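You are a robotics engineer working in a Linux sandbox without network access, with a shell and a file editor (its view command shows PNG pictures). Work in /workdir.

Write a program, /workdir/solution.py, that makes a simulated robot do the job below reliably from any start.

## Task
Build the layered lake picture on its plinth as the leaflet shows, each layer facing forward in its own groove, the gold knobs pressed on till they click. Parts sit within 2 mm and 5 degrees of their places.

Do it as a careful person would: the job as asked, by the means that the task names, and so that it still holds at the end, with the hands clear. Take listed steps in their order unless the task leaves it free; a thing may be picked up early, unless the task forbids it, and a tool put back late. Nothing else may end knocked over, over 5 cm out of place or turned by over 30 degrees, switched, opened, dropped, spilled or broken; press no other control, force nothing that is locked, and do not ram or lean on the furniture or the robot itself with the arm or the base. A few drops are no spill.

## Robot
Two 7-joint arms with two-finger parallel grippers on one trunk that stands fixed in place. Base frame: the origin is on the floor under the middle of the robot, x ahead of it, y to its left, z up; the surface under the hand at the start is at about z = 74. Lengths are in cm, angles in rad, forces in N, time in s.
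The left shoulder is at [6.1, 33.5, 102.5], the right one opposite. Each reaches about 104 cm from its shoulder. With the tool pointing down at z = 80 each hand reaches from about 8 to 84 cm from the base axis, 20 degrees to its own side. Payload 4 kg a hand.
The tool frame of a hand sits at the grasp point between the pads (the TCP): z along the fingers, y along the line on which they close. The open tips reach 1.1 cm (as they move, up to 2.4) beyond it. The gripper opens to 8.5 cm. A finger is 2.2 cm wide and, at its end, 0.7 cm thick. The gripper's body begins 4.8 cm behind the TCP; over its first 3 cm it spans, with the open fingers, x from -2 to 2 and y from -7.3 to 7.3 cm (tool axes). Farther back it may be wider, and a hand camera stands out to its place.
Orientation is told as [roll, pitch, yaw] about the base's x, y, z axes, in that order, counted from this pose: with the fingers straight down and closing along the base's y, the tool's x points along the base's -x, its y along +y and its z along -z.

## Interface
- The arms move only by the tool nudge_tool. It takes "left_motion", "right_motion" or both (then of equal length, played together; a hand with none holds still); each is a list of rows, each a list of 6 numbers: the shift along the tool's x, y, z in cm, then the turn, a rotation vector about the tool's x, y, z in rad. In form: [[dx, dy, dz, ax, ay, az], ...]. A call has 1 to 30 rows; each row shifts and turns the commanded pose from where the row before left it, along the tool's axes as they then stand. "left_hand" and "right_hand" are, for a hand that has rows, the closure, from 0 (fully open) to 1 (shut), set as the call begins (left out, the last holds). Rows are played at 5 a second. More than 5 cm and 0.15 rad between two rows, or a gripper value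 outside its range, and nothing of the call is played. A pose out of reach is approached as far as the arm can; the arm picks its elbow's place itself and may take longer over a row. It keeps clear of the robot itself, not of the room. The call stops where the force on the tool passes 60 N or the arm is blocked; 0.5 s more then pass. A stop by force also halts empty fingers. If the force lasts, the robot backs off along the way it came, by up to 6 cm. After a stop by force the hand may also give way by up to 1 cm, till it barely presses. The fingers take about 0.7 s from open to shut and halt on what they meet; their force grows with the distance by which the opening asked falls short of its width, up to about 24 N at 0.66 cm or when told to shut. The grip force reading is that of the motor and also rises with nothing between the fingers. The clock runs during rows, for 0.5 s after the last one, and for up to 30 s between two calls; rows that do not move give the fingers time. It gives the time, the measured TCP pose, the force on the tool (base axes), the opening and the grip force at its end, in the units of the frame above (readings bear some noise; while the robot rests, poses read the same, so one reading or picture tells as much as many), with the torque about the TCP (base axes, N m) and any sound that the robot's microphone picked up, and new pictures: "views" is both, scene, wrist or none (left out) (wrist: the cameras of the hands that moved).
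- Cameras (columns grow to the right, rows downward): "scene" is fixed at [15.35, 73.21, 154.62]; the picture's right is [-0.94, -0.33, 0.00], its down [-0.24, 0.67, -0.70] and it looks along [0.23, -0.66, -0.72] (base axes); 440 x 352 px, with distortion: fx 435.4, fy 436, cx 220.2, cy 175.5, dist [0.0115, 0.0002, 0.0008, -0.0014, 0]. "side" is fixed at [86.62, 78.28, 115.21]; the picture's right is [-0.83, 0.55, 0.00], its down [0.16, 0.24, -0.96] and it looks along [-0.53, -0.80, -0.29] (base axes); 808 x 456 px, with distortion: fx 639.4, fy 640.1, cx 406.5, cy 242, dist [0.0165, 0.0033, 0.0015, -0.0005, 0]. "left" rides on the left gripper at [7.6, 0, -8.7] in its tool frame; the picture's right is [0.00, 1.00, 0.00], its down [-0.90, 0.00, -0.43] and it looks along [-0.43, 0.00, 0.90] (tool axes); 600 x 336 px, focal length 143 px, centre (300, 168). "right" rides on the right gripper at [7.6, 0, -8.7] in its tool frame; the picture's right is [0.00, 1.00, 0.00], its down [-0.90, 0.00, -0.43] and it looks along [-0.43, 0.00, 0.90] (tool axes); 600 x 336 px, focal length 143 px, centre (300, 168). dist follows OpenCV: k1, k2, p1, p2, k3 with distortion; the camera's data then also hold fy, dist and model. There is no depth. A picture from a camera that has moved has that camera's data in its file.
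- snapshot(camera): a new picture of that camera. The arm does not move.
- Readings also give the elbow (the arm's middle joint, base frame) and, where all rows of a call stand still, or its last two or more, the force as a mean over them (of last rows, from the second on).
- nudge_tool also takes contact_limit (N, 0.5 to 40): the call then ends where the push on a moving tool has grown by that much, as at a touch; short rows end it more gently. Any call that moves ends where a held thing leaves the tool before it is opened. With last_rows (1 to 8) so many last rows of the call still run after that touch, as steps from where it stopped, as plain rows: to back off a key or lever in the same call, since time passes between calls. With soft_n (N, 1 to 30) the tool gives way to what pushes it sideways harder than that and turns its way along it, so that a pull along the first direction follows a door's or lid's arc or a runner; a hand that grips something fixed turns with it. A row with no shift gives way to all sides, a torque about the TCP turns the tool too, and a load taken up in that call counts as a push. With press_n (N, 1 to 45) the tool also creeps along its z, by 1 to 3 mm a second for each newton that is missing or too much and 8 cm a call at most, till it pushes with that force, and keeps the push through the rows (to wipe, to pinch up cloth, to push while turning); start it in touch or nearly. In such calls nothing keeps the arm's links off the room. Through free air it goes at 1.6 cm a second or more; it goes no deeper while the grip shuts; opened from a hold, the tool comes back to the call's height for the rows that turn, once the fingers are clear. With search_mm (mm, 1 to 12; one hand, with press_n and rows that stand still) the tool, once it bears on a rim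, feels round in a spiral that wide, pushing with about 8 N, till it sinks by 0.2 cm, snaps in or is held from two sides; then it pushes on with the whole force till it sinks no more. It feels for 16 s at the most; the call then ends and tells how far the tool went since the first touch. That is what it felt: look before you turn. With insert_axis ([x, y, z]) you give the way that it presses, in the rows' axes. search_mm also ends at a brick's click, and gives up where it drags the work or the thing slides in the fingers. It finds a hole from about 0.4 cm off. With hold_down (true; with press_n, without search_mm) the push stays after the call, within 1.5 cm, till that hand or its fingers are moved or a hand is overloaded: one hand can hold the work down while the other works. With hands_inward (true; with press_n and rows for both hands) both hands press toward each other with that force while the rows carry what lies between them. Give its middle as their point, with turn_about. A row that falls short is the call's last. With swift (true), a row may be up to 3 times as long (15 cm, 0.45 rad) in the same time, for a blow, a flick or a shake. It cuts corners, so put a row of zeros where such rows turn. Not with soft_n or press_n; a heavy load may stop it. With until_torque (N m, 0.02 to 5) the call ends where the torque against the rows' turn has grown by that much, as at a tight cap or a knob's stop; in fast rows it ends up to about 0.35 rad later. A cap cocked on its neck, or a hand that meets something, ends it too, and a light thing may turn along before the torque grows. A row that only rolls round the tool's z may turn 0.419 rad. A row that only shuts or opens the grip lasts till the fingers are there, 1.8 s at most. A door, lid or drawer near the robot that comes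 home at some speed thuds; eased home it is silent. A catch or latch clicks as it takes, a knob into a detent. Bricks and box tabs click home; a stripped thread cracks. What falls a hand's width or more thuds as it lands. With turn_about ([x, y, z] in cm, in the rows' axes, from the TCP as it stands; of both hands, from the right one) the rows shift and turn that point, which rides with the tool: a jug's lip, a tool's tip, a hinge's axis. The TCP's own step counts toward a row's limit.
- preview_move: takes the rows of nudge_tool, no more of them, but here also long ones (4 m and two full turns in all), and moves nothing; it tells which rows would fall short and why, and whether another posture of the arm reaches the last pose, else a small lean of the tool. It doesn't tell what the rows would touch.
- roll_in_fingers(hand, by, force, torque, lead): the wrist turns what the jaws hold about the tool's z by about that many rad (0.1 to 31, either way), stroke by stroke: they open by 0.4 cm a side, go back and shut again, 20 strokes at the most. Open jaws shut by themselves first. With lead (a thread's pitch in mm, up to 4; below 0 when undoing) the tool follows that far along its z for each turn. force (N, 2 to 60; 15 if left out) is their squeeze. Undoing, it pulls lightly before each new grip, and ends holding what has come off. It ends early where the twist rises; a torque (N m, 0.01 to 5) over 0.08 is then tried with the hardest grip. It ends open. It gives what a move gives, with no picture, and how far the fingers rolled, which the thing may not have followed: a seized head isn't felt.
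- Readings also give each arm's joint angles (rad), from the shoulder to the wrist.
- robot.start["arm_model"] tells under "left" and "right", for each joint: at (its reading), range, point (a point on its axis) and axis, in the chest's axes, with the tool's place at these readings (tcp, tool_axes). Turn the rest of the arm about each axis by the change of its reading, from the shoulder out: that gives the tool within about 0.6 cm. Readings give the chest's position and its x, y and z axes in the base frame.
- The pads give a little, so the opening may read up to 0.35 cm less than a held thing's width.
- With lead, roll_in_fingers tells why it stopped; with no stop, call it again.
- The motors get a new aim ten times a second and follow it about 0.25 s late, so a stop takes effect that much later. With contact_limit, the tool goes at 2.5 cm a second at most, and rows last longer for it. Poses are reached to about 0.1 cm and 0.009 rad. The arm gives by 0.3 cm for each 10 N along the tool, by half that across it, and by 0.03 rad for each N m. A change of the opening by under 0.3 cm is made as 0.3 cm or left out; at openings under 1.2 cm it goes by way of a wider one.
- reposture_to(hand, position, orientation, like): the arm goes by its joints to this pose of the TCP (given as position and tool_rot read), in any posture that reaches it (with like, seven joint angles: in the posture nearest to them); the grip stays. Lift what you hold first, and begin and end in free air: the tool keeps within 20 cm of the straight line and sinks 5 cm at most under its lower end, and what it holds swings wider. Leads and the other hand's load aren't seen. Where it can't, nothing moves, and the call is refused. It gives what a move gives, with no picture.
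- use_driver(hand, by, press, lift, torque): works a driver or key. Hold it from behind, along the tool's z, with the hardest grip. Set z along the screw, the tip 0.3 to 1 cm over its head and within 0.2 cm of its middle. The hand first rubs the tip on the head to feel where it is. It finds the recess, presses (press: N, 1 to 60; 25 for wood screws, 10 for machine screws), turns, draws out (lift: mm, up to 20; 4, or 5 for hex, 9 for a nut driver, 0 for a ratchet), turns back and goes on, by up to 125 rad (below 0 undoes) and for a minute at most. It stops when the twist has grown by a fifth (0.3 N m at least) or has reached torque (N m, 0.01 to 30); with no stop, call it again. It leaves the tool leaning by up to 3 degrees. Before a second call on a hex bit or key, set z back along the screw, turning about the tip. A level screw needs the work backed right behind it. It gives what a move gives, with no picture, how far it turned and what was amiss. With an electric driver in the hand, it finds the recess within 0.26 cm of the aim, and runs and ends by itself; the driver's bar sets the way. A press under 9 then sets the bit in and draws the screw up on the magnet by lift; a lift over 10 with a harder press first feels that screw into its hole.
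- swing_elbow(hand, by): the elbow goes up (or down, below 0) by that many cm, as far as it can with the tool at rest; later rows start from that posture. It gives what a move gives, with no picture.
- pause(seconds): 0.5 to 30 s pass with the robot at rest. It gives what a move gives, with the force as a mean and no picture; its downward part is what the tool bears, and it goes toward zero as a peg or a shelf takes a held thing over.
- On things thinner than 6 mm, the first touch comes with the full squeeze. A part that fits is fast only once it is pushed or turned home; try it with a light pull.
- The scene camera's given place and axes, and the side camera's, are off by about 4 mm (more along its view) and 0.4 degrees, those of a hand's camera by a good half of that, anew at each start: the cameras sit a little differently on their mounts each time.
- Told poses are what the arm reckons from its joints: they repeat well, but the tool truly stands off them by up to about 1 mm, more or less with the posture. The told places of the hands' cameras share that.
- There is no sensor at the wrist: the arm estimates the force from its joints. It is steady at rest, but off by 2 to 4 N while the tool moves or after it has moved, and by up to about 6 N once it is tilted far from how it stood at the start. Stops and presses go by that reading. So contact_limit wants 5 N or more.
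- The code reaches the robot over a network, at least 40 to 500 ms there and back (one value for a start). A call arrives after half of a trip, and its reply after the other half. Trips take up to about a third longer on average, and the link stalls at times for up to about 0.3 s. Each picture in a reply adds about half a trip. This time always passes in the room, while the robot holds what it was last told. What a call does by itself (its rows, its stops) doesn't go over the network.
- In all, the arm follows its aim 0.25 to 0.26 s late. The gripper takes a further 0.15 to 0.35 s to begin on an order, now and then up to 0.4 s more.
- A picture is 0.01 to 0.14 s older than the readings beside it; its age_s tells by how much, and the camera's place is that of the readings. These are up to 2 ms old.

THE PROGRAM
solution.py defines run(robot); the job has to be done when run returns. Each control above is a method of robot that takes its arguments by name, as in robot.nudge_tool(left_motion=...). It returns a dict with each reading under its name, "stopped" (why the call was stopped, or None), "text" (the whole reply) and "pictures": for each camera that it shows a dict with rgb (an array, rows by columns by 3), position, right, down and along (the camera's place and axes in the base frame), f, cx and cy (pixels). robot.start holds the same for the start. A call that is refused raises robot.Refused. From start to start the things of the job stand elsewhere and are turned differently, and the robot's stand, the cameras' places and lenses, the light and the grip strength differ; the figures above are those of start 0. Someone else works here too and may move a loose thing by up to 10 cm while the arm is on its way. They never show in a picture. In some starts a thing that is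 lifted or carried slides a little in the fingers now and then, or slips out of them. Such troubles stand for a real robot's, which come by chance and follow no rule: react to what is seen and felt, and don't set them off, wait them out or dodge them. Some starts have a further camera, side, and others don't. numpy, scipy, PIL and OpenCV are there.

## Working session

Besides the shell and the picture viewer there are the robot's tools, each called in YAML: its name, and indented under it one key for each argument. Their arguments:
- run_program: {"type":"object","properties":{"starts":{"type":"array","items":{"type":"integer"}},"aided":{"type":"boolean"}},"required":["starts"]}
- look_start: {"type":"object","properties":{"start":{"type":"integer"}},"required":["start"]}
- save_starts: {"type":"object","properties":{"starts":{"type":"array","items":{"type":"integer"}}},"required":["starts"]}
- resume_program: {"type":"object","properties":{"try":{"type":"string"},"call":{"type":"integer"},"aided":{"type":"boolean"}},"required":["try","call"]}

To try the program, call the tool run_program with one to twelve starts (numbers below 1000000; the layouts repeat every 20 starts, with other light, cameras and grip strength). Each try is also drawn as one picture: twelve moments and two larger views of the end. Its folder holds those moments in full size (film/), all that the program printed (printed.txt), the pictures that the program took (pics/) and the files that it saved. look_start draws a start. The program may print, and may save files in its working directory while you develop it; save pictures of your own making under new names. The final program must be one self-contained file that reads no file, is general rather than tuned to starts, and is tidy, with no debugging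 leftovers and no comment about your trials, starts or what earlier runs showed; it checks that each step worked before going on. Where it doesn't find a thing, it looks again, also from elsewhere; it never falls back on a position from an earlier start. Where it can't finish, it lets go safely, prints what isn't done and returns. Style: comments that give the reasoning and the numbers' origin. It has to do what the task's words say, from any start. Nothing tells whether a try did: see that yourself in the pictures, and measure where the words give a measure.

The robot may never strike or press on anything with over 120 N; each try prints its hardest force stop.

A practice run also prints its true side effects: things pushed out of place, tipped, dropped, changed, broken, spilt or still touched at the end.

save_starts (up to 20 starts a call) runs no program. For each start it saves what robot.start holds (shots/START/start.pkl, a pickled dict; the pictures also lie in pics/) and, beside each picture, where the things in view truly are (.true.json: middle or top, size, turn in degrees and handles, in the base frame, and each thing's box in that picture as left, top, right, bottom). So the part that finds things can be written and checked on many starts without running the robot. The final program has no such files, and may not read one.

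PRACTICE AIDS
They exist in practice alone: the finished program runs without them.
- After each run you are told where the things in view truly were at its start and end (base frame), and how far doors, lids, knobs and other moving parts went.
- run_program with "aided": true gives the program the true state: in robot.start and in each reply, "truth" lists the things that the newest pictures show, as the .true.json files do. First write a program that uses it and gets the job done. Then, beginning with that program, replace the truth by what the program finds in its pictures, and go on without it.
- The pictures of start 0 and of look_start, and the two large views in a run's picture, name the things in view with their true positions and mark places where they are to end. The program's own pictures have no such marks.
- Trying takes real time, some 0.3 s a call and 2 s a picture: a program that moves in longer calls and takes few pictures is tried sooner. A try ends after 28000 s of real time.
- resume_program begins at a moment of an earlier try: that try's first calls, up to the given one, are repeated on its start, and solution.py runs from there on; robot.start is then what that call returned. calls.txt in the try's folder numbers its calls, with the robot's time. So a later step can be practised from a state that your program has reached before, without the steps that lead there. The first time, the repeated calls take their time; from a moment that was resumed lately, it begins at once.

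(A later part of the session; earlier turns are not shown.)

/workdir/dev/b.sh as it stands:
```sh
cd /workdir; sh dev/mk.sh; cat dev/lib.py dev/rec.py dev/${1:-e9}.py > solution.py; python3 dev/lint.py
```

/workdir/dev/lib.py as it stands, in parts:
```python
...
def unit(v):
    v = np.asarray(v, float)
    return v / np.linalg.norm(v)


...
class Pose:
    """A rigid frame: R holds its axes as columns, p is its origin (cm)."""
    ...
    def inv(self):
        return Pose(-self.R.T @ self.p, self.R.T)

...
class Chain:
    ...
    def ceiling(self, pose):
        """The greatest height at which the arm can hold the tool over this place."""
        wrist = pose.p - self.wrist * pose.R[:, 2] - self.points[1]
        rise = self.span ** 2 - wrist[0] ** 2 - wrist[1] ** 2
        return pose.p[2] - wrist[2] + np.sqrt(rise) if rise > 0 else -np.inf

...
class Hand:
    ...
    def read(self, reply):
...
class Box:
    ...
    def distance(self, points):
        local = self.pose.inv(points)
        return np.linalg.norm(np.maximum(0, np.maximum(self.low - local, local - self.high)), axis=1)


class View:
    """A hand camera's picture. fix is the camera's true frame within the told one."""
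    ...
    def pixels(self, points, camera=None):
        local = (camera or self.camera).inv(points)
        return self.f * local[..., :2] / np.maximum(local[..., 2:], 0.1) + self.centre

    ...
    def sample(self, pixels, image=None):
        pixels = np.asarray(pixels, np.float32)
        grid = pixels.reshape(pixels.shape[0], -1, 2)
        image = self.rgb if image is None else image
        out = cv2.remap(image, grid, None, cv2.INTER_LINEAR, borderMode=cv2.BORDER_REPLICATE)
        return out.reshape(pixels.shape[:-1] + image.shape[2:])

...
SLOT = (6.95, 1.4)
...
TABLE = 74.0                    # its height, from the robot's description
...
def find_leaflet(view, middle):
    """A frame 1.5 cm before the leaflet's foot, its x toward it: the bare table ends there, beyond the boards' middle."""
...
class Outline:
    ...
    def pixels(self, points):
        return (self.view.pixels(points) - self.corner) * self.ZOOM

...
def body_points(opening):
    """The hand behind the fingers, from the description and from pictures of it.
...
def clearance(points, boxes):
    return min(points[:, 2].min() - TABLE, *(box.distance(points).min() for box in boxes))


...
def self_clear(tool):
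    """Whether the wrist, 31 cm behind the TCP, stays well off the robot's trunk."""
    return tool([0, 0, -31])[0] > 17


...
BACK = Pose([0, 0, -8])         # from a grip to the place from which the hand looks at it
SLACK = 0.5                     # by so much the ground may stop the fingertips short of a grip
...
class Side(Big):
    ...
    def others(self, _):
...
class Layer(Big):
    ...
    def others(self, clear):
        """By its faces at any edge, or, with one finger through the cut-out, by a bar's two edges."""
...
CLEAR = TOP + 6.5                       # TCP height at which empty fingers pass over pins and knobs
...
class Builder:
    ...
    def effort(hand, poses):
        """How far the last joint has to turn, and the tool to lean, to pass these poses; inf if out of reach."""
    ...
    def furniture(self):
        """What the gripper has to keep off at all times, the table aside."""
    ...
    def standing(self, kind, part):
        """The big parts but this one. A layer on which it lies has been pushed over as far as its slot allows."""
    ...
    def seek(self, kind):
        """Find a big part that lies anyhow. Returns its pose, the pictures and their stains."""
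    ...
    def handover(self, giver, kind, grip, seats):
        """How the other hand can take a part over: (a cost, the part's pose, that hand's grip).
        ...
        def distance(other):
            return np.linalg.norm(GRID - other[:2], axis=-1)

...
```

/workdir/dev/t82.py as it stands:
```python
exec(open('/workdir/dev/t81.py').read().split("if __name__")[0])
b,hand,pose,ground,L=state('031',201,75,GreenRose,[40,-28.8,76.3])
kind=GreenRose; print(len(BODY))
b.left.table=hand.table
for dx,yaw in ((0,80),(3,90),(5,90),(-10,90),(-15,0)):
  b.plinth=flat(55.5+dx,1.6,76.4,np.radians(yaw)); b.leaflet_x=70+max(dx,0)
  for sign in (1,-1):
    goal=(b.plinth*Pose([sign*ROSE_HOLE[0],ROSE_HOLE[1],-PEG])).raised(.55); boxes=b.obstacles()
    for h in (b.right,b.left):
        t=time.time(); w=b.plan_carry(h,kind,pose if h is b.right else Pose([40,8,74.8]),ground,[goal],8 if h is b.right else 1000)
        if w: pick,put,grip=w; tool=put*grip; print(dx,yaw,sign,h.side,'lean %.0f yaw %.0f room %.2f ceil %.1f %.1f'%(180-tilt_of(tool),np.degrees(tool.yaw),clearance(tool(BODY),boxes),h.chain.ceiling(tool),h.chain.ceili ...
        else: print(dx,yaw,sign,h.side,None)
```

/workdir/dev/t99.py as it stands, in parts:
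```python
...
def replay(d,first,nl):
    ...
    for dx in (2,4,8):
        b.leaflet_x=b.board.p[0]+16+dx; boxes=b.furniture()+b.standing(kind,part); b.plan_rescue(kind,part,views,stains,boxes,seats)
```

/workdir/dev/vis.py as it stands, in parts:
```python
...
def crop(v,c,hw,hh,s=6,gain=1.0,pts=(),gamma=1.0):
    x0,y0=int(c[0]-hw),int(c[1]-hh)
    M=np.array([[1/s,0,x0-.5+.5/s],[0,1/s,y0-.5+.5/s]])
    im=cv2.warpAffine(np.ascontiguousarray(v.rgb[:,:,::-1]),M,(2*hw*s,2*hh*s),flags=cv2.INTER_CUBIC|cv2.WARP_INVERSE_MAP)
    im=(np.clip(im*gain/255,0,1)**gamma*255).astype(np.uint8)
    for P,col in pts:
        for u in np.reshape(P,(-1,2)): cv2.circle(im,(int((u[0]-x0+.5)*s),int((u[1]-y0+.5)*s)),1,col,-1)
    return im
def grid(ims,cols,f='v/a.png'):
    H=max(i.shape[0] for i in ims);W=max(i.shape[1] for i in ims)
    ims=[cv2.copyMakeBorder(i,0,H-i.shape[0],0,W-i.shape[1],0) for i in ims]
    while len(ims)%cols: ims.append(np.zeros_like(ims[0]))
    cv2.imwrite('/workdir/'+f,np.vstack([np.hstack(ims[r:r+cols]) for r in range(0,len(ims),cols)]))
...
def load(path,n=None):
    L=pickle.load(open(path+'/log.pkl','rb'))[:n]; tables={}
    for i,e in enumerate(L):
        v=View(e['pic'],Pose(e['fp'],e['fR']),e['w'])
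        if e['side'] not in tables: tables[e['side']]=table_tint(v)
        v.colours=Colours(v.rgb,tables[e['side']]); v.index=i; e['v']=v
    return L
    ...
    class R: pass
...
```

run_program:
  starts: [15,4]
  aided: true

```text
start 15: the program ran to its end; ended at 392 s after 196 calls; force stops 0; side effects: none; picture: runs/035_start15/film.png
truly, at the start (base frame, cm): picture plinth middle [38.6, 9.6, 75.2], turned 9.0 degrees; grooved frame side middle [46.5, -11.2, 81.5], turned -90.0 degrees; grooved frame side middle [46.5, -18.2, 81.5], turned -90.0 degrees; window mount middle [30.8, 32.2, 79.6], turned -94.0 degrees; reeds layer middle [38.4, 31.7, 79.6], turned -94.0 degrees; boat layer middle [46.0, 31.2, 79.6], turned -94.0 degrees; lake layer middle [27.0, 32.5, 79.6], turned -94.0 degrees; pines layer middle [49.7, 30.9, 79.6], turned -94.0 degrees; mountain layer middle [34.6, 32.0, 79.6], turned -94.0 degrees; sky layer middle [42.2, 31.4, 79.6], turned -94.0 degrees; open top plate middle [39.0, -26.3, 75.9], turned 0.0 degrees; pegged paper rose middle [38.9, -4.7, 74.8], turned -22.0 degrees; pegged paper rose middle [47.1, -1.3, 75.3], turned -145.0 degrees; gold knob middle [22.6, -10.1, 74.9], turned 88.0 degrees; gold knob middle [28.5, -8.1, 75.8], turned -158.0 degrees; lake picture leaflet middle [68.5, 0.4, 87.3], turned -85.0 degrees
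truly, at the end (base frame, cm): picture plinth middle [38.7, 9.5, 75.2], turned 9.0 degrees; grooved frame side middle [45.1, 12.0, 81.5], turned -170.0 degrees; grooved frame side middle [31.9, 9.8, 81.5], turned 10.0 degrees; window mount middle [30.8, 32.2, 79.6], turned -94.0 degrees; reeds layer middle [38.4, 31.7, 79.6], turned -94.0 degrees; boat layer middle [38.6, 10.1, 81.2], turned 9.0 degrees; lake layer middle [38.5, 10.9, 81.2], turned 10.0 degrees; pines layer middle [38.3, 11.7, 81.2], turned 10.0 degrees; mountain layer middle [38.2, 12.5, 81.2], turned 9.0 degrees; sky layer middle [38.1, 13.3, 81.2], turned 9.0 degrees; open top plate middle [39.3, -26.4, 75.9], turned 0.0 degrees; pegged paper rose middle [38.9, -4.7, 74.8], turned -22.0 degrees; pegged paper rose middle [47.1, -1.3, 75.3], turned -145.0 degrees; gold knob middle [22.6, -10.1, 74.9], turned 88.0 degrees; gold knob middle [28.7, -8.2, 75.8], turned -157.0 degrees; picture layer board middle [38.4, 31.7, 75.0], turned -94.0 degrees
done

start 4: the program ran to its end; ended at 512 s after 334 calls; force stops 0; side effects: none; picture: runs/035_start4/film.png
truly, at the start (base frame, cm): picture plinth middle [42.7, -3.2, 75.2], turned 119.0 degrees; grooved frame side middle [46.5, -22.0, 81.5], turned -91.0 degrees; grooved frame side middle [46.4, -29.0, 81.5], turned -91.0 degrees; window mount middle [31.4, 23.5, 79.6], turned -90.0 degrees; reeds layer middle [39.0, 23.5, 79.6], turned -90.0 degrees; boat layer middle [46.6, 23.5, 79.6], turned -90.0 degrees; lake layer middle [27.6, 23.5, 79.6], turned -90.0 degrees; pines layer middle [50.4, 23.5, 79.6], turned -90.0 degrees; mountain layer middle [35.2, 23.5, 79.6], turned -90.0 degrees; sky layer middle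 [42.8, 23.5, 79.6], turned -90.0 degrees; open top plate middle [38.8, -36.9, 75.9], turned -1.0 degrees; pegged paper rose middle [30.1, -19.9, 76.4], turned -35.0 degrees; pegged paper rose middle [40.1, -23.4, 76.1], turned 178.0 degrees; gold knob middle [26.5, -30.8, 75.8], turned 90.0 degrees; gold knob middle [29.0, -10.8, 75.0], turned 160.0 degrees; lake picture leaflet middle [67.5, -10.8, 87.3], turned -82.0 degrees
truly, at the end (base frame, cm): picture plinth middle [42.4, -2.9, 75.2], turned 118.0 degrees; grooved frame side middle [38.1, 2.4, 81.5], turned -62.0 degrees; grooved frame side middle [44.4, -9.4, 81.5], turned 118.0 degrees; window mount middle [31.4, 23.5, 79.6], turned -90.0 degrees; reeds layer middle [39.0, 23.5, 79.6], turned -90.0 degrees; boat layer middle [41.9, -3.1, 81.2], turned 118.0 degrees; lake layer middle [41.2, -3.5, 81.2], turned 118.0 degrees; pines layer middle [40.5, -3.8, 81.2], turned 118.0 degrees; mountain layer middle [39.8, -4.2, 81.2], turned 118.0 degrees; sky layer middle [39.1, -4.6, 81.2], turned 118.0 degrees; open top plate middle [38.8, -37.0, 75.9], turned -1.0 degrees; pegged paper rose middle [30.1, -19.9, 76.4], turned -35.0 degrees; pegged paper rose middle [40.1, -23.4, 76.1], turned 178.0 degrees; gold knob middle [26.5, -30.8, 75.8], turned 90.0 degrees; gold knob middle [29.0, -10.8, 75.0], turned 160.0 degrees; lake picture leaflet middle [67.5, -10.8, 87.3], turned -82.0 degrees
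!! set_layer the pines layer doesn't slide in
!! set_layer the pines layer isn't where it was
done
```

```bash
cd /workdir; grep -n "skew\|ends\|blocked\|!!\|^==\|gripped" runs/035_start15/notes.txt | cut -c1-130 | tail -32; echo; grep -n "skew\|ends\|blocked\|!!\|^==\|gripped" runs/035_start4/notes.txt | cut -c1-130 | tail -48
```

```text
1:== survey [] right 0 t0
3:== set_side [] right 3 t5
11:  gripped 1.39 29 N [-0.01 -0.01 -0.06]
21:== set_side [] right 37 t80
29:  gripped 1.39 29 N [-0.02 -0.05 -0.03]
40:== set_layer ['sky layer'] left 69 t144
45:  gripped 0.29 24 N [-0.06  0.01 -0.01]
56:== set_layer ['mountain layer'] left 101 t212
58:  gripped 0.29 24 N [ 0.04  0.03 -0.  ]
65:  skew blocked [ 0.09 -0.06  9.81]
74:== set_layer ['pines layer'] left 124 t255
76:  gripped 0.24 23 N [ 0.   -0.04  0.02]
83:  skew blocked [-0.04 -0.03  9.12]
92:== set_layer ['lake layer'] left 147 t298
95:  gripped 0.29 23 N [ 0.08  0.02 -0.04]
102:  skew blocked [0.07 0.06 9.7 ]
111:== set_layer ['boat layer'] left 173 t350
113:  gripped 0.24 23 N [ 0.03 -0.06 -0.05]
120:  skew blocked [ 0.06 -0.02  9.71]

1:== survey [] right 0 t0
3:== set_side [] right 3 t4
9:  gripped 1.40 31 N [ 0.05  0.07 -0.07]
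22:== set_side [] right 36 t53
26:  gripped 5.99 31 N [0.04 0.02 0.02]
37:== set_layer ['sky layer'] left 64 t104
42:  gripped 0.27 26 N [-0.   -0.03 -0.07]
53:== set_layer ['mountain layer'] left 93 t153
55:  gripped 0.27 26 N [-0.04 -0.01 -0.03]
62:  skew blocked [-0.02 -0.07 10.13]
71:== set_layer ['pines layer'] left 116 t188
73:  gripped 0.24 24 N [ 0.    0.02 -0.05]
80:  skew blocked [ 0.1  -0.27  9.  ]
86:  blocked [ 0.04 -0.07  9.52]
92:  blocked [ 0.07 -0.02  9.47]
98:  blocked [0.02 0.   9.46]
104:  blocked [ 0.03 -0.05  9.52]
111:  blocked [0.04 0.02 8.84]
118:  blocked [ 0.06 -0.09  8.8 ]
127:  blocked [ 0.24 -0.43  5.67]
136:  blocked [ 0.05 -0.12  6.33]
145:  blocked [ 0.1  -0.05  5.78]
154:  blocked [ 0.13 -0.23  4.12]
163:  blocked [ 0.07 -0.18  4.62]
164:!! set_layer the pines layer doesn't slide in 206 
167:== set_layer ['pines layer'] left 213 t323
171:!! set_layer the pines layer isn't where it was 219 
172:== set_layer ['pines layer'] left 221 t328
178:  gripped 0.27 26 N [ 0.05 -0.02  0.07]
182:  gripped 0.27 26 N [-0.    0.01 -0.07]
193:== set_layer ['lake layer'] left 280 t433
196:  gripped 0.24 25 N [0.01 0.04 0.03]
203:  skew blocked [ 0.06 -0.03  9.19]
212:== set_layer ['boat layer'] left 308 t476
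214:  gripped 0.24 25 N [ 0.02  0.06 -0.04]
221:  skew blocked [ 0.05 -0.04  9.44]
```

```bash
cd /workdir; sed -n 71,192p runs/035_start4/notes.txt | grep -v "give\|as much as" | cut -c1-170
```

```text
== set_layer ['pines layer'] left 116 t188
pines layer 31 [-0.1  -0.02  0.01] [ 0.02  0.   -0.12] [0.02 0.02] 40 40 
  gripped 0.24 24 N [ 0.    0.02 -0.05]
  ~true in hand 32 pines layer [0.02 0.04 4.46] tilt 0
  ~true in hand 33 pines layer [-0.12 -0.03  4.92] tilt 0
  plinth 33 [-0.03 -0.04  0.  ] 0.11 [0.01 0.02] 124 141
  slid 33 -0.00 -0.3 5 5
  slid 33 -0.00 -0.3 5 5
  skew blocked [ 0.1  -0.27  9.  ]
  ~true in hand 34 pines layer [-0.82 -0.1   5.28] tilt 11
  plinth 34 [ 0.01  0.11 -0.03] -0.29 [0.01 0.02] 127 142
  slid 34 -0.00 -4.9 5 5
  blocked [ 0.04 -0.07  9.52]
  ~true in hand 35 pines layer [-1.11 -0.01  5.22] tilt 10
  plinth 35 [ 0.05 -0.06 -0.01] -0.11 [0.01 0.02] 124 138
  slid 35 -0.00 -0.2 5 5
  blocked [ 0.07 -0.02  9.47]
  ~true in hand 36 pines layer [-1.19 -0.13  5.13] tilt 10
  plinth 36 [-0.01  0.06 -0.02] 0.15 [0.01 0.02] 124 138
  slid 36 -0.00 -0.1 5 5
  blocked [0.02 0.   9.46]
  ~true in hand 37 pines layer [-1.18 -0.09  5.15] tilt 11
  plinth 37 [-0.01 -0.09  0.01] -0.08 [0.01 0.02] 125 139
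  slid 37 0.00 0.0 5 5
  blocked [ 0.03 -0.05  9.52]
  ~true in hand 38 pines layer [-1.18 -0.07  5.21] tilt 11
  plinth 38 [0.   0.05 0.03] 0.08 [0.01 0.02] 123 135
  slid 38 0.00 0.0 5 5
  blocked [0.04 0.02 8.84]
  ~true in hand 39 pines layer [-1.49 -0.08  5.01] tilt 15
  plinth 39 [-0.03 -0.04 -0.03] -0.03 [0.01 0.02] 122 139
  slid 39 -0.00 -0.5 5 5
  blocked [ 0.06 -0.09  8.8 ]
  ~true in hand 40 pines layer [-1.66 -0.08  4.89] tilt 17
  plinth 40 [ 0.01  0.03 -0.02] -0.00 [0.01 0.02] 123 133
  slid 40 -0.00 -0.2 5 5
  blocked [ 0.24 -0.43  5.67]
  ~true in hand 41 pines layer [-2.81 -0.02  3.58] tilt 42
  plinth 41 [0.21 0.13 0.01] -0.39 [0.01 0.02] 122 131
  slid 41 -0.00 -7.1 5 5
  blocked [ 0.05 -0.12  6.33]
  ~true in hand 42 pines layer [-2.99 -0.04  3.17] tilt 41
  plinth 42 [ 0.03 -0.13  0.01] -0.07 [0.01 0.02] 111 116
  slid 42 -0.00 -2.2 5 5
  blocked [ 0.1  -0.05  5.78]
  ~true in hand 43 pines layer [-3.06 -0.08  2.63] tilt 45
  plinth 43 [-0.08  0.08  0.01] -0.03 [0.02 0.02] 96 115
  slid 43 -0.00 -2.8 5 5
  blocked [ 0.13 -0.23  4.12]
  ~true in hand 44 pines layer [-3.11 -0.07  2.34] tilt 47
  plinth 44 [ 0.22 -0.08 -0.01] -0.06 [0.02 0.02] 84 92
  slid 44 -0.00 -1.8 5 5
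  blocked [ 0.07 -0.18  4.62]
!! set_layer the pines layer doesn't slide in 206 
  ~true in hand 45 pines layer [-3.08 -0.02  2.31] tilt 45
== set_layer ['pines layer'] left 213 t323
pines layer 46 [-0.62 -0.42  0.07] [ 0.07 -0.    0.03] [0.1  0.03] 23 33 
pines layer 47 [ 0.67  0.97 -1.05] [-0.04  0.01  0.01] [0.02 0.03] 29 40 1
pines layer 48 [-0.28 -0.51 -0.91] [ 0.01 -0.    0.02] [0.02 0.03] 27 40 1
!! set_layer the pines layer isn't where it was 219 
== set_layer ['pines layer'] left 221 t328
  sought pines layer 4 [50.09 23.89 81.63] tilt 89 cost 0.25
  sought pines layer 4 [50.16 23.83 81.5 ] tilt 88 cost 0.24
  found 57 [50.25 23.57 81.27] tilt 89 yaw -144 311 440
  plan cost 20.7 left [6.75 0.   1.6 ] [-1.  0.  0.] 0.3 tilt 2 3
  near 3 60 [-0.1   0.13  0.1 ] [ 0.16 -0.85 -0.23] [0.05 0.02 0.02] 134 178
  gripped 0.27 26 N [ 0.05 -0.02  0.07]
  ~true in hand 61 pines layer [-3.22 -0.02  6.6 ] tilt 90
   #253 t396 repos l {'hand': 'left'} [ 41.74  23.45 112.13] F [-1.3  0.7  0. ] w 0.27  [-0.13  0.13  0.07  1.62 -0.56  1.52 -1.3 ]
  near 3 64 [ 0.24 -0.12 -0.58] [-0.56 -0.31  0.09] [0.05 0.02 0.03] 196 268
  gripped 0.27 26 N [-0.    0.01 -0.07]
  ~true in hand 65 pines layer [ 1.03 -0.13  4.54] tilt 58
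  ~true in hand 66 pines layer [ 1.1  -0.1   4.66] tilt 0
  plinth 66 [ 0.15  0.03 -0.02] 0.53 [0.04 0.03] 87 96
  slid 66 -0.00 -1.5 5 5
  slid 66 -0.00 -1.5 5 5
  plinth 67 [-0.01  0.06  0.  ] -0.23 [0.05 0.01] 78 92
```

```bash
cd /workdir; grep -l "doesn't slide in" runs/*/notes.txt | tr '\n' ' '; echo; for r in runs/03[0-3]_*; do n=$(grep -c "  blocked" $r/notes.txt); [ $n -gt 0 ] && echo -n "$(basename $r):$n "; done; echo; grep -h "true in hand.*\(layer\|mount\)" runs/03[0-3]_*/notes.txt | awk '{print $NF}' | sort -n | uniq -c | tr '\n' ';'
```

```text
runs/010_start10/notes.txt runs/010_start13/notes.txt runs/010_start18/notes.txt runs/010_start2/notes.txt runs/010_start6/notes.txt runs/011_start37/notes.txt runs/026_start8/notes.txt runs/035_start4/notes.txt 
033_start424:1 
    457 0;     17 1;      2 2;      1 3;      3 4;      4 6;      1 18;      2 24;      1 26;      2 31;      1 32;      1 36;      1 37;      2 48;      1 66;
```

```bash
cd /workdir; sed -i 's/b.leaflet_x=b.board.p\[0\]+16/b.leaflet=flat(b.board.p[0]+17,b.plinth.p[1],TABLE,0)/' dev/t71.py dev/t81.py dev/t82.py dev/t99.py dev/t100.py dev/res.py; grep -n leaflet_x dev/t71.py dev/t81.py dev/t99.py dev/t100.py | cut -c1-200; sh dev/b.sh e18
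```

```text
dev/t81.py:28:    goal=(b.plinth*Pose([ROSE_HOLE[0],ROSE_HOLE[1],-PEG])).raised(.55); print(goal.p,b.leaflet_x)
dev/t99.py:18:    print(b.plinth.inv(part.p),b.plinth.inv(part([0,0,9.6])),b.leaflet_x,b.T.get('lake picture leaflet'))
dev/t100.py:9:    b.leaflet_x=65+dx; boxes=b.furniture()+b.standing(kind,part); C=Counter()
never used: ['TRUTH', 'build', 'os', 'run', 'truth']
unused in run {'view'}
unused in cue {'view'}
```

run_program:
  starts: [15,8,4]
  aided: true

```text
start 15: the program ran to its end; ended at 715 s after 338 calls; force stops 0; side effects: none; picture: runs/036_start15/film.png
truly, at the start (base frame, cm): picture plinth middle [38.6, 9.6, 75.2], turned 9.0 degrees; grooved frame side middle [46.5, -11.2, 81.5], turned -90.0 degrees; grooved frame side middle [46.5, -18.2, 81.5], turned -90.0 degrees; window mount middle [30.8, 32.2, 79.6], turned -94.0 degrees; reeds layer middle [38.4, 31.7, 79.6], turned -94.0 degrees; boat layer middle [46.0, 31.2, 79.6], turned -94.0 degrees; lake layer middle [27.0, 32.5, 79.6], turned -94.0 degrees; pines layer middle [49.7, 30.9, 79.6], turned -94.0 degrees; mountain layer middle [34.6, 32.0, 79.6], turned -94.0 degrees; sky layer middle [42.2, 31.4, 79.6], turned -94.0 degrees; open top plate middle [39.0, -26.3, 75.9], turned 0.0 degrees; pegged paper rose middle [38.9, -4.7, 74.8], turned -22.0 degrees; pegged paper rose middle [47.1, -1.3, 75.3], turned -145.0 degrees; gold knob middle [22.6, -10.1, 74.9], turned 88.0 degrees; gold knob middle [28.5, -8.1, 75.8], turned -158.0 degrees; lake picture leaflet middle [68.5, 0.4, 87.3], turned -85.0 degrees
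truly, at the end (base frame, cm): picture plinth middle [38.6, 9.6, 75.2], turned 9.0 degrees; grooved frame side middle [45.0, 12.0, 81.5], turned -171.0 degrees; grooved frame side middle [31.8, 9.9, 81.5], turned 9.0 degrees; window mount middle [30.8, 32.2, 79.6], turned -94.0 degrees; reeds layer middle [38.4, 32.0, 79.6], turned -94.0 degrees; boat layer middle [46.0, 31.2, 79.6], turned -94.0 degrees; lake layer middle [38.4, 10.9, 81.2], turned 9.0 degrees; pines layer middle [38.2, 11.7, 81.2], turned 9.0 degrees; mountain layer middle [38.1, 12.5, 81.2], turned 9.0 degrees; sky layer middle [38.0, 13.3, 81.2], turned 9.0 degrees; open top plate middle [39.3, -26.4, 75.9], turned 0.0 degrees; pegged paper rose middle [38.9, -4.7, 74.8], turned -22.0 degrees; pegged paper rose middle [47.1, -1.3, 75.3], turned -145.0 degrees; gold knob middle [22.6, -10.1, 74.9], turned 88.0 degrees; gold knob middle [28.7, -8.3, 75.8], turned -157.0 degrees; picture layer board middle [38.4, 31.7, 75.0], turned -94.0 degrees
!! fallen the mountain layer can't be gripped as it lies
done

start 8: the program ran to its end; ended at 494 s after 272 calls; force stops 0; side effects: none; picture: runs/036_start8/film.png
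truly, at the start (base frame, cm): picture plinth middle [52.0, -2.4, 75.2], turned -83.0 degrees; grooved frame side middle [56.5, -21.2, 81.5], turned -90.0 degrees; grooved frame side middle [56.5, -28.2, 81.5], turned -90.0 degrees; window mount middle [39.2, 23.5, 79.6], turned -88.0 degrees; reeds layer middle [46.8, 23.8, 79.6], turned -88.0 degrees; boat layer middle [54.4, 24.0, 79.6], turned -88.0 degrees; lake layer middle [35.4, 23.4, 79.6], turned -88.0 degrees; pines layer middle [58.2, 24.1, 79.6], turned -88.0 degrees; mountain layer middle [43.0, 23.7, 79.6], turned -88.0 degrees; sky layer middle [50.6, 23.9, 79.6], turned -88.0 degrees; open top plate middle [49.0, -36.3, 75.9], turned 0.0 degrees; pegged paper rose middle [47.8, -25.7, 76.1], turned 95.0 degrees; pegged paper rose middle [34.1, -21.6, 75.3], turned -17.0 degrees; gold knob middle [38.0, -10.4, 75.0], turned 126.0 degrees; gold knob middle [36.0, -35.5, 75.8], turned 106.0 degrees; picture layer board middle [46.8, 23.8, 75.0], turned -88.0 degrees
truly, at the end (base frame, cm): picture plinth middle [52.1, -2.4, 75.2], turned -83.0 degrees; grooved frame side middle [52.6, 4.5, 81.5], turned -83.0 degrees; grooved frame side middle [54.3, -8.8, 81.5], turned 97.0 degrees; window mount middle [39.2, 23.5, 79.6], turned -88.0 degrees; reeds layer middle [46.8, 23.8, 79.6], turned -88.0 degrees; boat layer middle [54.4, 24.0, 79.6], turned -88.0 degrees; lake layer middle [35.4, 23.4, 79.6], turned -88.0 degrees; pines layer middle [58.2, 24.1, 79.6], turned -88.0 degrees; mountain layer middle [63.5, -0.9, 74.1], turned -83.0 degrees; sky layer middle [55.9, -2.0, 81.2], turned -83.0 degrees; open top plate middle [49.0, -36.3, 75.9], turned 0.0 degrees; pegged paper rose middle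 [47.8, -25.7, 76.1], turned 95.0 degrees; pegged paper rose middle [34.1, -21.6, 75.3], turned -17.0 degrees; gold knob middle [38.0, -10.4, 75.0], turned 126.0 degrees; gold knob middle [36.0, -35.5, 75.8], turned 106.0 degrees; picture frame board middle [49.0, -28.5, 75.2], turned -90.0 degrees
!! fallen the mountain layer can't be gripped as it lies
!! fallen the mountain layer can't be gripped as it lies
!! fallen the mountain layer can't be gripped as it lies
!! fallen the mountain layer can't be gripped as it lies
!! fallen the mountain layer can't be gripped as it lies
!! fallen the mountain layer can't be gripped as it lies
!! fallen the mountain layer can't be gripped as it lies
!! fallen the mountain layer can't be gripped as it lies
!! fallen the mountain layer can't be gripped as it lies
!! fallen the mountain layer can't be gripped as it lies
!! fallen the mountain layer can't be gripped as it lies
!! fallen the mountain layer can't be gripped as it lies
CRASH in run
    b.attempt(fallen,h,kind)
    ~~~~~~~~~^^^^^^^^^^^^^^^
  File "solution.py", line 2660, in attempt
    raise GiveUp(reason)
<run_path>.GiveUp: the mountain layer can't be gripped as it lies

start 4: the program ran to its end; ended at 788 s after 440 calls; force stops 0; side effects: none; picture: runs/036_start4/film.png
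truly, at the start (base frame, cm): picture plinth middle [42.7, -3.2, 75.2], turned 119.0 degrees; grooved frame side middle [46.5, -22.0, 81.5], turned -91.0 degrees; grooved frame side middle [46.4, -29.0, 81.5], turned -91.0 degrees; window mount middle [31.4, 23.5, 79.6], turned -90.0 degrees; reeds layer middle [39.0, 23.5, 79.6], turned -90.0 degrees; boat layer middle [46.6, 23.5, 79.6], turned -90.0 degrees; lake layer middle [27.6, 23.5, 79.6], turned -90.0 degrees; pines layer middle [50.4, 23.5, 79.6], turned -90.0 degrees; mountain layer middle [35.2, 23.5, 79.6], turned -90.0 degrees; sky layer middle [42.8, 23.5, 79.6], turned -90.0 degrees; open top plate middle [38.8, -36.9, 75.9], turned -1.0 degrees; pegged paper rose middle [30.1, -19.9, 76.4], turned -35.0 degrees; pegged paper rose middle [40.1, -23.4, 76.1], turned 178.0 degrees; gold knob middle [26.5, -30.8, 75.8], turned 90.0 degrees; gold knob middle [29.0, -10.8, 75.0], turned 160.0 degrees; lake picture leaflet middle [67.5, -10.8, 87.3], turned -82.0 degrees
truly, at the end (base frame, cm): picture plinth middle [42.7, -3.2, 75.2], turned 119.0 degrees; grooved frame side middle [38.3, 2.0, 81.5], turned -61.0 degrees; grooved frame side middle [44.7, -9.7, 81.5], turned 119.0 degrees; window mount middle [31.4, 23.5, 79.6], turned -90.0 degrees; reeds layer middle [39.0, 23.5, 79.6], turned -90.0 degrees; boat layer middle [46.6, 23.5, 79.6], turned -90.0 degrees; lake layer middle [27.6, 23.5, 79.6], turned -90.0 degrees; pines layer middle [32.3, -9.0, 75.3], turned 119.0 degrees; mountain layer middle [40.1, -4.6, 81.2], turned 119.0 degrees; sky layer middle [39.4, -5.0, 81.2], turned 119.0 degrees; open top plate middle [38.8, -36.9, 75.9], turned -1.0 degrees; pegged paper rose middle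 [30.1, -19.9, 76.4], turned -35.0 degrees; pegged paper rose middle [40.1, -23.4, 76.1], turned 178.0 degrees; gold knob middle [26.5, -30.8, 75.8], turned 90.0 degrees; gold knob middle [29.0, -10.7, 75.0], turned 160.0 degrees; picture frame board middle [38.9, -29.2, 75.2], turned -91.0 degrees
!! fallen the mountain layer can't be gripped as it lies
!! fallen the pines layer can't be gripped as it lies
!! fallen the pines layer can't be gripped as it lies
!! fallen the pines layer can't be gripped as it lies
!! fallen the pines layer can't be gripped as it lies
!! fallen the pines layer can't be gripped as it lies
!! fallen the pines layer can't be gripped as it lies
!! fallen the pines layer can't be gripped as it lies
!! fallen the pines layer can't be gripped as it lies
!! fallen the pines layer can't be gripped as it lies
!! fallen the pines layer can't be gripped as it lies
!! fallen the pines layer can't be gripped as it lies
!! fallen the pines layer can't be gripped as it lies
CRASH 7, in run
    b.attempt(fallen,h,kind)
    ~~~~~~~~~^^^^^^^^^^^^^^^
  File "solution.py", line 2660, in attempt
    raise GiveUp(reason)
<run_path>.GiveUp: the pines layer can't be gripped as it lies
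```

```bash
cd /workdir; grep -n "sought\|found\|plan cost\|tip\|!!" runs/036_start8/notes.txt | cut -c1-150 | head -14; echo; grep -n "sought\|found\|plan cost\|tip\|!!\|ends" runs/036_start4/notes.txt | cut -c1-150 | head -28; echo;  grep -n "tip\|!!\|ends\|blocked" runs/036_start15/notes.txt | cut -c1-150; cat dev/t100.py
```

```text
54:  sought mountain layer 4 [63.52 -0.92 74.23] tilt 94 cost 0.08
55:  sought mountain layer 3 [63.44 -1.05 73.98] tilt 89 cost 0.03
56:  found 34 [63.63 -1.01 74.19] tilt 90 yaw -83 298 330
57:  plan cost inf FAIL
58:!! fallen the mountain layer can't be gripped as it lies 116 
60:  sought mountain layer 3 [63.5  -0.89 73.92] tilt 91 cost 0.03
61:  sought mountain layer 3 [63.41 -0.98 74.05] tilt 90 cost 0.03
62:  found 41 [63.62 -0.99 74.24] tilt 90 yaw -83 298 330
63:  plan cost inf FAIL
64:!! fallen the mountain layer can't be gripped as it lies 130 
66:  sought mountain layer 3 [63.6  -0.89 73.95] tilt 92 cost 0.03
67:  sought mountain layer 3 [63.42 -1.07 73.99] tilt 92 cost 0.03
68:  found 48 [63.64 -1.01 74.18] tilt 90 yaw -83 298 330
69:  plan cost inf FAIL

63:  sought mountain layer 4 [37.92 -5.42 78.81] tilt 10 cost 0.26
64:  sought mountain layer 4 [37.94 -5.57 78.8 ] tilt 10 cost 0.26
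65:  found 35 [38.03 -5.68 78.81] tilt 10 yaw 118 244 440
66:  plan cost inf FAIL
67:  tip left [37.93 -5.68 85.94] [33.87 -7.87 85.94] lean 0
69:  tipped [ 0.    0.   -0.09] [-0.1 -0.1 -0.4]
70:!! fallen the mountain layer can't be gripped as it lies 134 
72:  sought mountain layer 4 [33.06 -8.36 74.88] tilt 77 cost 0.04
73:  sought mountain layer 4 [32.96 -8.33 75.31] tilt 78 cost 0.00
74:  found 44 [33.09 -8.37 75.23] tilt 77 yaw 119 432 440
75:  plan cost 27.5 left [ 4.05 -1.95  9.12] [0. 1. 0.] 0.97 tilt 13 2
110:  sought pines layer 4 [37.79 -6.16 78.55] tilt 16 cost 0.22
111:  sought pines layer 4 [37.72 -6.15 78.7 ] tilt 15 cost 0.23
112:  found 66 [37.74 -5.99 78.78] tilt 14 yaw 119 256 440
113:  plan cost inf FAIL
114:  tip left [38.   -5.92 85.84] [33.35 -8.52 85.84] lean 0
116:  tipped [ 0.    0.   -0.12] [-0.2  -0.14 -0.3 ]
117:!! fallen the pines layer can't be gripped as it lies 239 
119:  sought pines layer 4 [32.48 -9.01 74.92] tilt 76 cost 0.06
120:  sought pines layer 4 [32.29 -8.96 75.01] tilt 82 cost 0.02
121:  found 75 [32.35 -9.   75.1 ] tilt 79 yaw 119 363 440
122:  plan cost inf FAIL
123:!! fallen the pines layer can't be gripped as it lies 258 
125:  sought pines layer 4 [32.39 -9.07 74.91] tilt 82 cost 0.02
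126:  sought pines layer 4 [32.43 -9.11 74.83] tilt 79 cost 0.02
127:  found 84 [32.35 -8.97 75.28] tilt 76 yaw 119 386 440
128:  plan cost inf FAIL
129:!! fallen the pines layer can't be gripped as it lies 276 

65:  tip right [37.74 14.98 85.89] [37.   19.73 85.89] lean 0
67:  tipped [ 0.    0.   -0.03] [ 0.07  0.03 -0.35]
68:!! fallen the mountain layer can't be gripped as it lies 133 
115:  blocked [0.1  0.04 9.47]
__name__='x'
exec(open('/workdir/dev/t99.py').read())
b,kind,L=replay('runs/034_start8',28,1); part,views,stains=b.seek(kind); seats=[Pose([0,SLOT[1],0])]
clear=lambda points: (np.abs(points[:,0])<5.5).all() and (points[:,2]>kind.band).all() and (points[:,2]<8.65).all()
def hole(points):
    seen = [(abs(unit(part.inv(view.camera.p) - points[0])[1]), view.sample(view.pixels(part(points))[None], pixels).min()) for view, pixels in zip(views, stains)]
    return min([away for _, away in sorted(seen) if not np.isnan(away)][-2:], default=0) > 0.5
for dx,h in ((0,hole),(0,clear),(5,clear)):
    b.leaflet_x=65+dx; boxes=b.furniture()+b.standing(kind,part); C=Counter()
    for grip in kind.usual+kind.others(h):
        tool=part*grip.pose; key='win' if grip.width>0.5 else 'face'
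        if tool.R[2,2]>-0.25: continue
        if not self_clear(tool): C[key,'self']+=1; continue
        fingers,body=tool(grip.fingers-[0,0,SLACK]),tool(body_points(grip.opening))
        if clearance(body,boxes)<0.5: C[key,'body',int(np.argmin([x.distance(body).min() for x in boxes]+[body[:,2].min()-TABLE]))]+=1; continue
        if clearance(fingers,b.furniture())<=0: C[key,'fingers']+=1; continue
        for hand in (b.left,b.right):
            if hand.chain.ceiling(tool)<=CLEAR: C[key,'ceil']+=1; continue
            if b.effort(hand,[tool*BACK,tool])==np.inf: C[key,'effort']+=1; continue
            C[key,'handover' if b.handover(hand,kind,grip,seats)[0]==np.inf else 'ok']+=1
    print(dx,dict(C))
ims=[]
for v,s in zip(views,stains):
    c=v.pixels(part(kind.middle)); im=crop(v,c,80,60,2); ims.append(im)
    v2=View.__new__(View); v2.rgb=np.dstack([np.where(np.isnan(s),128,255*(s<0))]*3).astype(np.float32); ims.append(crop(v2,c,80,60,2))
grid(ims,4)
```

```bash
cd /workdir; sed -n 1,55p src/g_fallen.py; sed -n 142,196p src/g_fallen.py
```

```text
# ---------------------------------------------------------------- fallen parts

X, Y = np.eye(3)[:2]
BACK = Pose([0, 0, -8])         # from a grip to the place from which the hand looks at it
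SLACK = 0.5                     # by so much the ground may stop the fingertips short of a grip


def border(box, margin, spacing=2.0):
    """Points round a flat box's two long axes, halfway through it and this far outside it."""
    low, high = np.array(box, float)
    thin = np.argmin(high - low)
    middle, half = (low + high) / 2, np.diag((high - low) / 2 + margin)
    a, b = np.delete(half, thin, 0)
    corners = middle + np.array([a + b, a - b, -a - b, b - a])
    return np.concatenate([np.linspace(p, q, int(np.linalg.norm(q - p) / spacing) + 1, endpoint=False)
                           for p, q in zip(corners, np.roll(corners, -1, 0))])


def box_edges(eye, box, cue, shown=lambda face: True):
    """The outline of those faces of a box that are in sight and shown: their long edges with any other face."""
    ends, edges = np.array(box), []
    for k in np.flatnonzero(ends[1] - ends[0] > 2):
        i, j = (k + 1) % 3, (k + 2) % 3
        for a, b in np.ndindex(2, 2):
            faces = (2 * a - 1) * np.eye(3)[i], (2 * b - 1) * np.eye(3)[j]
            seen = [(eye - ends[end]) @ face > 0 and shown(face) for end, face in zip((a, b), faces)]
            if seen[0] != seen[1]:
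                line = ends + np.outer([0.3, -0.3], np.eye(3)[k])
                line[:, i], line[:, j] = ends[a, i], ends[b, j]
                edges.append(segment(*line, faces[int(seen[0])], cue, 0.12, 0.4))
    return edges


class Grip:
    """The tool's pose in a part's frame, the width between the pads, and a cost for what speaks against it."""

    def __init__(self, pose, width, flaw=0.0):
        self.pose, self.width, self.flaw = pose, width, flaw
        self.opening = 1.1 + 1.1 * width

    @property
    def fingers(self):
        """Points through the whole length of the fingers, in the tool's frame."""
        pads = finger_points(self.width, self.opening)
        return np.r_[pads, pads - [0, 0, 1.8]]


def grips_at(point, inward, closing, width, depth, slants):
    """Grips over an edge: the pads' leading corner passes the point by depth."""
    return [Grip(Pose(point + (depth - 1.1 * abs(np.sin(slant))) * inward, np.c_[np.cross(y, inward), y, inward] @ turn([0, slant, 0]))
                 * Pose([0, 0, -finger_reach(width)]), width, 15 + 4 * abs(slant))
            for y in (closing, -closing) for slant in slants]

        self.name, self.colour, self.hues, self.band = name, colour, hues, band
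        self.inner = np.r_[border(self.box, -0.4), [[x, 0, band - 0.5] for x in range(-4, 5, 2)]]
        self.outer = np.array([*border(self.box, 0.4), *([x, 0, 8] for x in range(-4, 5, 2) if band < 8)])

    def unlike(self, seen):
        """How far a tint is from its own; lightness counts less, as it depends on the shade."""
        return np.linalg.norm((seen - self.colour) * [1, 1, 0.3], axis=-1)

    def cue(self, view):
        """Its own colour, so that a bar's inner edge isn't taken for the outer one."""
        return lambda rgb: -self.unlike(tint(rgb) - view.colours.base)

    def mask(self, colours):
        if self.hues:
            return colours.dyed(*self.hues, 0.27)
        # Grey, and darker than what lies either side of it; a shadow is wider.
        return (colours.strength < 0.2) & (colours.light < np.minimum(ndimage.grey_closing(colours.light, 35) - 0.35, -0.3))

    def faced(self, pose, _, last):
        """A layer falls on its lower edge and topples over that, so its length keeps its way."""
        even = not 1.5 < self.band < 8          # the outline doesn't tell top from bottom
        if pose.R[2, 2] < -0.3 or (even and pose.R[:, 2] @ (UP + 0.05 * (pose(self.middle) - last.p) * [1, 1, 0]) < 0):
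            pose = self.flipped(pose, X)
        return pose if pose.R[:, 0] @ last.R[:, 0] > 0 else self.flipped(pose, UP)

    def others(self, clear):
        """By its faces at any edge, or, with one finger through the cut-out, by a bar's two edges."""
        w, t, h = LAYER
        bar = 1.15 if self.band < 1.5 else 0.97
        rims = [(np.array([s * w, 0, z]), -s * X) for s in (-1, 1) for z in np.linspace(1.6, 8.5, 13)]
        rims += [(np.array([x, 0, h / 2 + s * h / 2]), -s * UP) for s in (-1, 1) for x in np.linspace(-5.4, 5.4, 9)]
        grips = []
        for point, inward in rims:
            grips += grips_at(point, inward, Y, 2 * t, 2.1, (0, -0.35, 0.35, -0.7, 0.7, -1.0, 1.0))
            finger = [point + (bar + a) * inward + b * np.cross(inward, Y) for a in (0.5, 1.1) for b in (-1, -0.3, 0.3, 1)]
            if self.band < 8 and clear(np.array(finger)):
                for sign in (-1, 1):
                    grips += grips_at(point + bar / 2 * inward + sign * t * Y, -sign * Y, inward, bar, 2 * t + 0.3, (0, -0.45, 0.45))
        return grips


# The leaflet's order, from the back to the front.
LAYERS = [Layer("sky layer", (0.48, -0.67, -0.4), (-90, -53), 9.6),
          Layer("mountain layer", (0.2, 0.3, -0.8), (45, 90), 4.8),
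          Layer("pines layer", (0.02, -0.03, -1.2), None, 3.9),
          Layer("lake layer", (-0.42, 0.43, -0.7), (120, 153), 3.4),
          Layer("boat layer", (0.85, -0.08, -0.95), (-25, 5), 2.0),
          Layer("reeds layer", (-0.15, -0.55, -0.4), (-140, -100), 1.7),
          Layer("window mount", (-0.27, 0.04, -1.15), (153, 195), 1.1)]


class Plate(Big):
    name, box, plain = "top plate", PLATE_BOX, 2
    inner = np.r_[border(box, -0.35), [[s * 6.0, y, -0.35] for s in (-1, 1) for y in (-1.5, 0, 1.5)]]
    outer = np.r_[border(box, 0.6), [[x, y, -0.35] for x in range(-4, 5, 2) for y in (-1, 1)]]
```

```bash
cd /workdir; cat dev/t99.py | head -16; cat > dev/t102.py <<'E'
__name__='x'
exec(open('/workdir/dev/t99.py').read())
for path,k,n in (('runs/036_start8',28,1),('runs/036_start4',68,2)):
    b,kind,L=replay(path,k,n); b.leaflet=find_leaflet(L[0]['v'] if 0 else load(path,1)[0]['v'],(b.board.p+b.rack_board.p)/2); print(b.leaflet.p,b.leaflet.yaw)
    part,views,stains=b.seek(kind); seats=[Pose([0,SLOT[1],0])]
    clear=lambda points: (np.abs(points[:,0])<5.5).all() and (points[:,2]>kind.band).all() and (points[:,2]<8.65).all()
    def hole(points):
        seen = [(abs(unit(part.inv(view.camera.p) - points[0])[1]), view.sample(view.pixels(part(points))[None], pixels).min()) for view, pixels in zip(views, stains)]
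        return min([away for _, away in sorted(seen) if not np.isnan(away)][-2:], default=0) > 0.5
    for dx,h in ((0,hole),(0,clear)):
        boxes=b.furniture()+b.standing(kind,part); C=Counter()
        for grip in kind.usual+kind.others(h):
            tool=part*grip.pose; key='win' if grip.width>0.5 else 'face'
            if tool.R[2,2]>-0.25: continue
            if not self_clear(tool): C[key,'self']+=1; continue
            fingers,body=tool(grip.fingers-[0,0,SLACK]),tool(body_points(grip.opening))
            if clearance(body,boxes)<0.5: C[key,'body',int(np.argmin([x.distance(body).min() for x in boxes]+[body[:,2].min()-TABLE]))]+=1; continue
            if clearance(fingers,b.furniture())<=0: C[key,'fingers']+=1; continue
            for hand in (b.left,b.right):
                if hand.chain.ceiling(tool)<=CLEAR: C[key,'ceil']+=1; continue
                if b.effort(hand,[tool*BACK,tool])==np.inf: C[key,'effort']+=1; continue
                C[key,'handover' if b.handover(hand,kind,grip,seats)[0]==np.inf else 'ok']+=1
        print(dx,dict(C))
    ims=globals().setdefault('ims',[])
    for v,s in list(zip(views,stains))[:2]:
        c=v.pixels(part(kind.middle)); im=crop(v,c,80,60,2); ims.append(im)
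        v2=View.__new__(View); v2.rgb=np.dstack([np.where(np.isnan(s),128,255*(s<0.5))]*3).astype(np.float32); ims.append(crop(v2,c,80,60,2))
grid(ims,4)
E
timeout 550 python3 dev/t102.py 2>&1 | cut -c1-400 | tail -20
```

```text
exec(open('/workdir/dev/vis.py').read())
from collections import Counter
def note(*a): print(*a)
def replay(d,first,nl):
    L=load(d); s=int(d.split('start')[1]); b=scene(s,L,first+4,nl,False); b.right.chain.wall=b.board.p[1]-WALL
    b.rack_pose=b.rack_board*flat(0,0,0,np.pi/2); kind=LAYERS[nl]
    T={}
    for e in L[:24]:
        for u in e['truth']: T.setdefault(u['name'],u)
    b.rack={l:int(round(b.rack_pose.inv(T[l.name]['centre'])[1]/RACK_PITCH)) for l in LAYERS[nl:]}
    b.last=b.plinth*Pose([0,7,3]); it=iter(range(first,first+8))
    b.look_down=lambda *a: L[next(it)]['v']; b.use=lambda h: None
    return b,kind,L
if __name__=='__main__':
  for d,first in (('runs/034_start4',None),('runs/034_start8',None)):
    L=load(d); idx=[i for i,e in enumerate(L) if e['tag']=='look_down<seek']; print(d,idx[:1])
[68.9  -2.23 74.  ] -0.08
  sought mountain layer 4 [63.68 -1.04 74.2 ] tilt 96 cost 0.07
  sought mountain layer 4 [63.5  -1.05 74.05] tilt 94 cost 0.03
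  found 35 [63.64 -1.   74.22] tilt 90 yaw -83 376 440
0 {('win', 'body', 0): 51, ('win', 'body', 14): 3, ('win', 'body', 15): 4, ('win', 'body', 16): 2}
0 {('win', 'ok'): 1, ('win', 'ceil'): 1, ('win', 'body', 0): 59, ('win', 'body', 14): 9, ('win', 'body', 15): 6, ('win', 'body', 16): 3}
[54.97 -3.09 74.  ] 0.16000000000000003
  sought pines layer 4 [32.48 -8.96 75.07] tilt 78 cost 0.06
  sought pines layer 4 [32.28 -8.96 74.99] tilt 82 cost 0.02
  found 75 [32.35 -9.   75.1 ] tilt 79 yaw 119 363 440
0 {}
0 {('win', 'body', 14): 17, ('win', 'ok'): 70, ('win', 'effort'): 11, ('win', 'body', 15): 13, ('win', 'body', 16): 2, ('win', 'body', 17): 2, ('win', 'handover'): 55}
```

View /workdir/v/a.png

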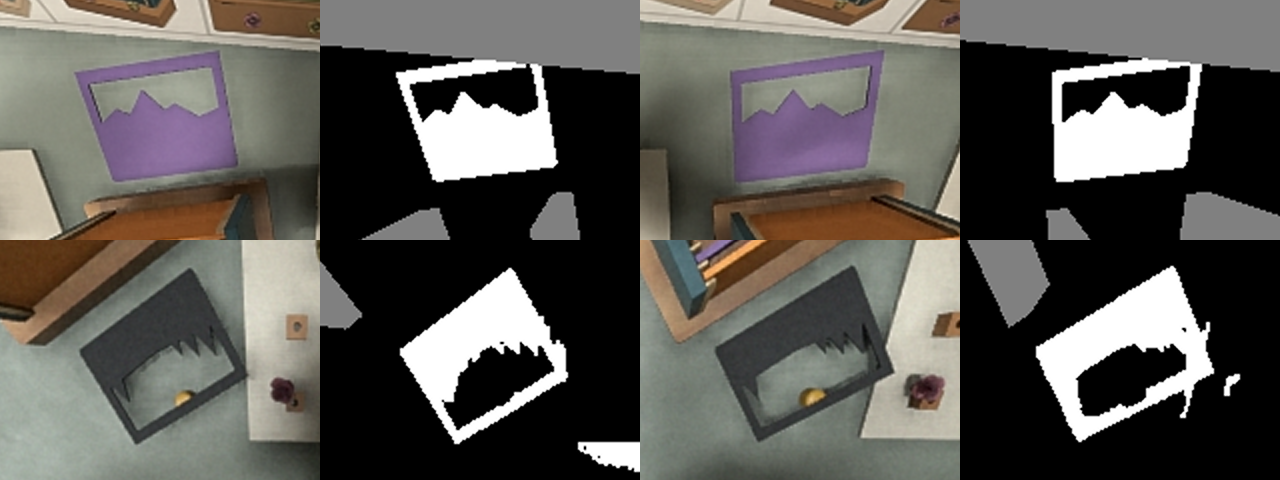

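```bash
cd /workdir; grep -n "clear" src/g_fallen.py; grep -n "def stain" -A14 src/g_fallen.py; grep -h "slipped out" runs/03[0-3]_*/notes.txt | grep "^!!" | awk '{print $2}' | sort | uniq -c; ls -d runs/03[0-3]_* | wc -l
```

```text
60:    usual holds the grips in which it can be fitted. others(clear) gives those that only serve to hand
61:    it over; clear(points) tells whether the pictures show a hole at these points.
167:    def others(self, clear):
177:            if self.band < 8 and clear(np.array(finger)):
220:def stain(view, kind, boxes):
221-    """How many pixels each pixel is from the part's colour, below 0 within it; nan where these boxes are seen."""
222-    pixels = np.indices(view.rgb.shape[:2])[::-1].reshape(2, -1).T
223-    known = view.shows(view.on_level(pixels, TABLE), boxes, 0.3) & (view.rays(pixels)[:, 2] < -0.2)
224-    known = known.reshape(view.rgb.shape[:2])
225-    mask = ndimage.binary_opening(kind.mask(view.colours) & known, np.ones((2, 2)))
226-    blobs, _ = ndimage.label(mask)
227-    mask &= np.bincount(blobs.ravel())[blobs] > 40
228-    return np.float32(np.where(known, ndimage.distance_transform_edt(~mask) - ndimage.distance_transform_edt(mask), np.nan))
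229-
230-
231-def find_fallen(views, stains, kind, centre, radius):
232-    """The pose of a big part that lies anyhow, and its cost: 0 is a perfect fit, 0.35 as good as none.
233-
234-    Many poses are tried, each with one axis level; the best breed, in ever finer steps.
      7 set_layer
      2 set_rose
37
```

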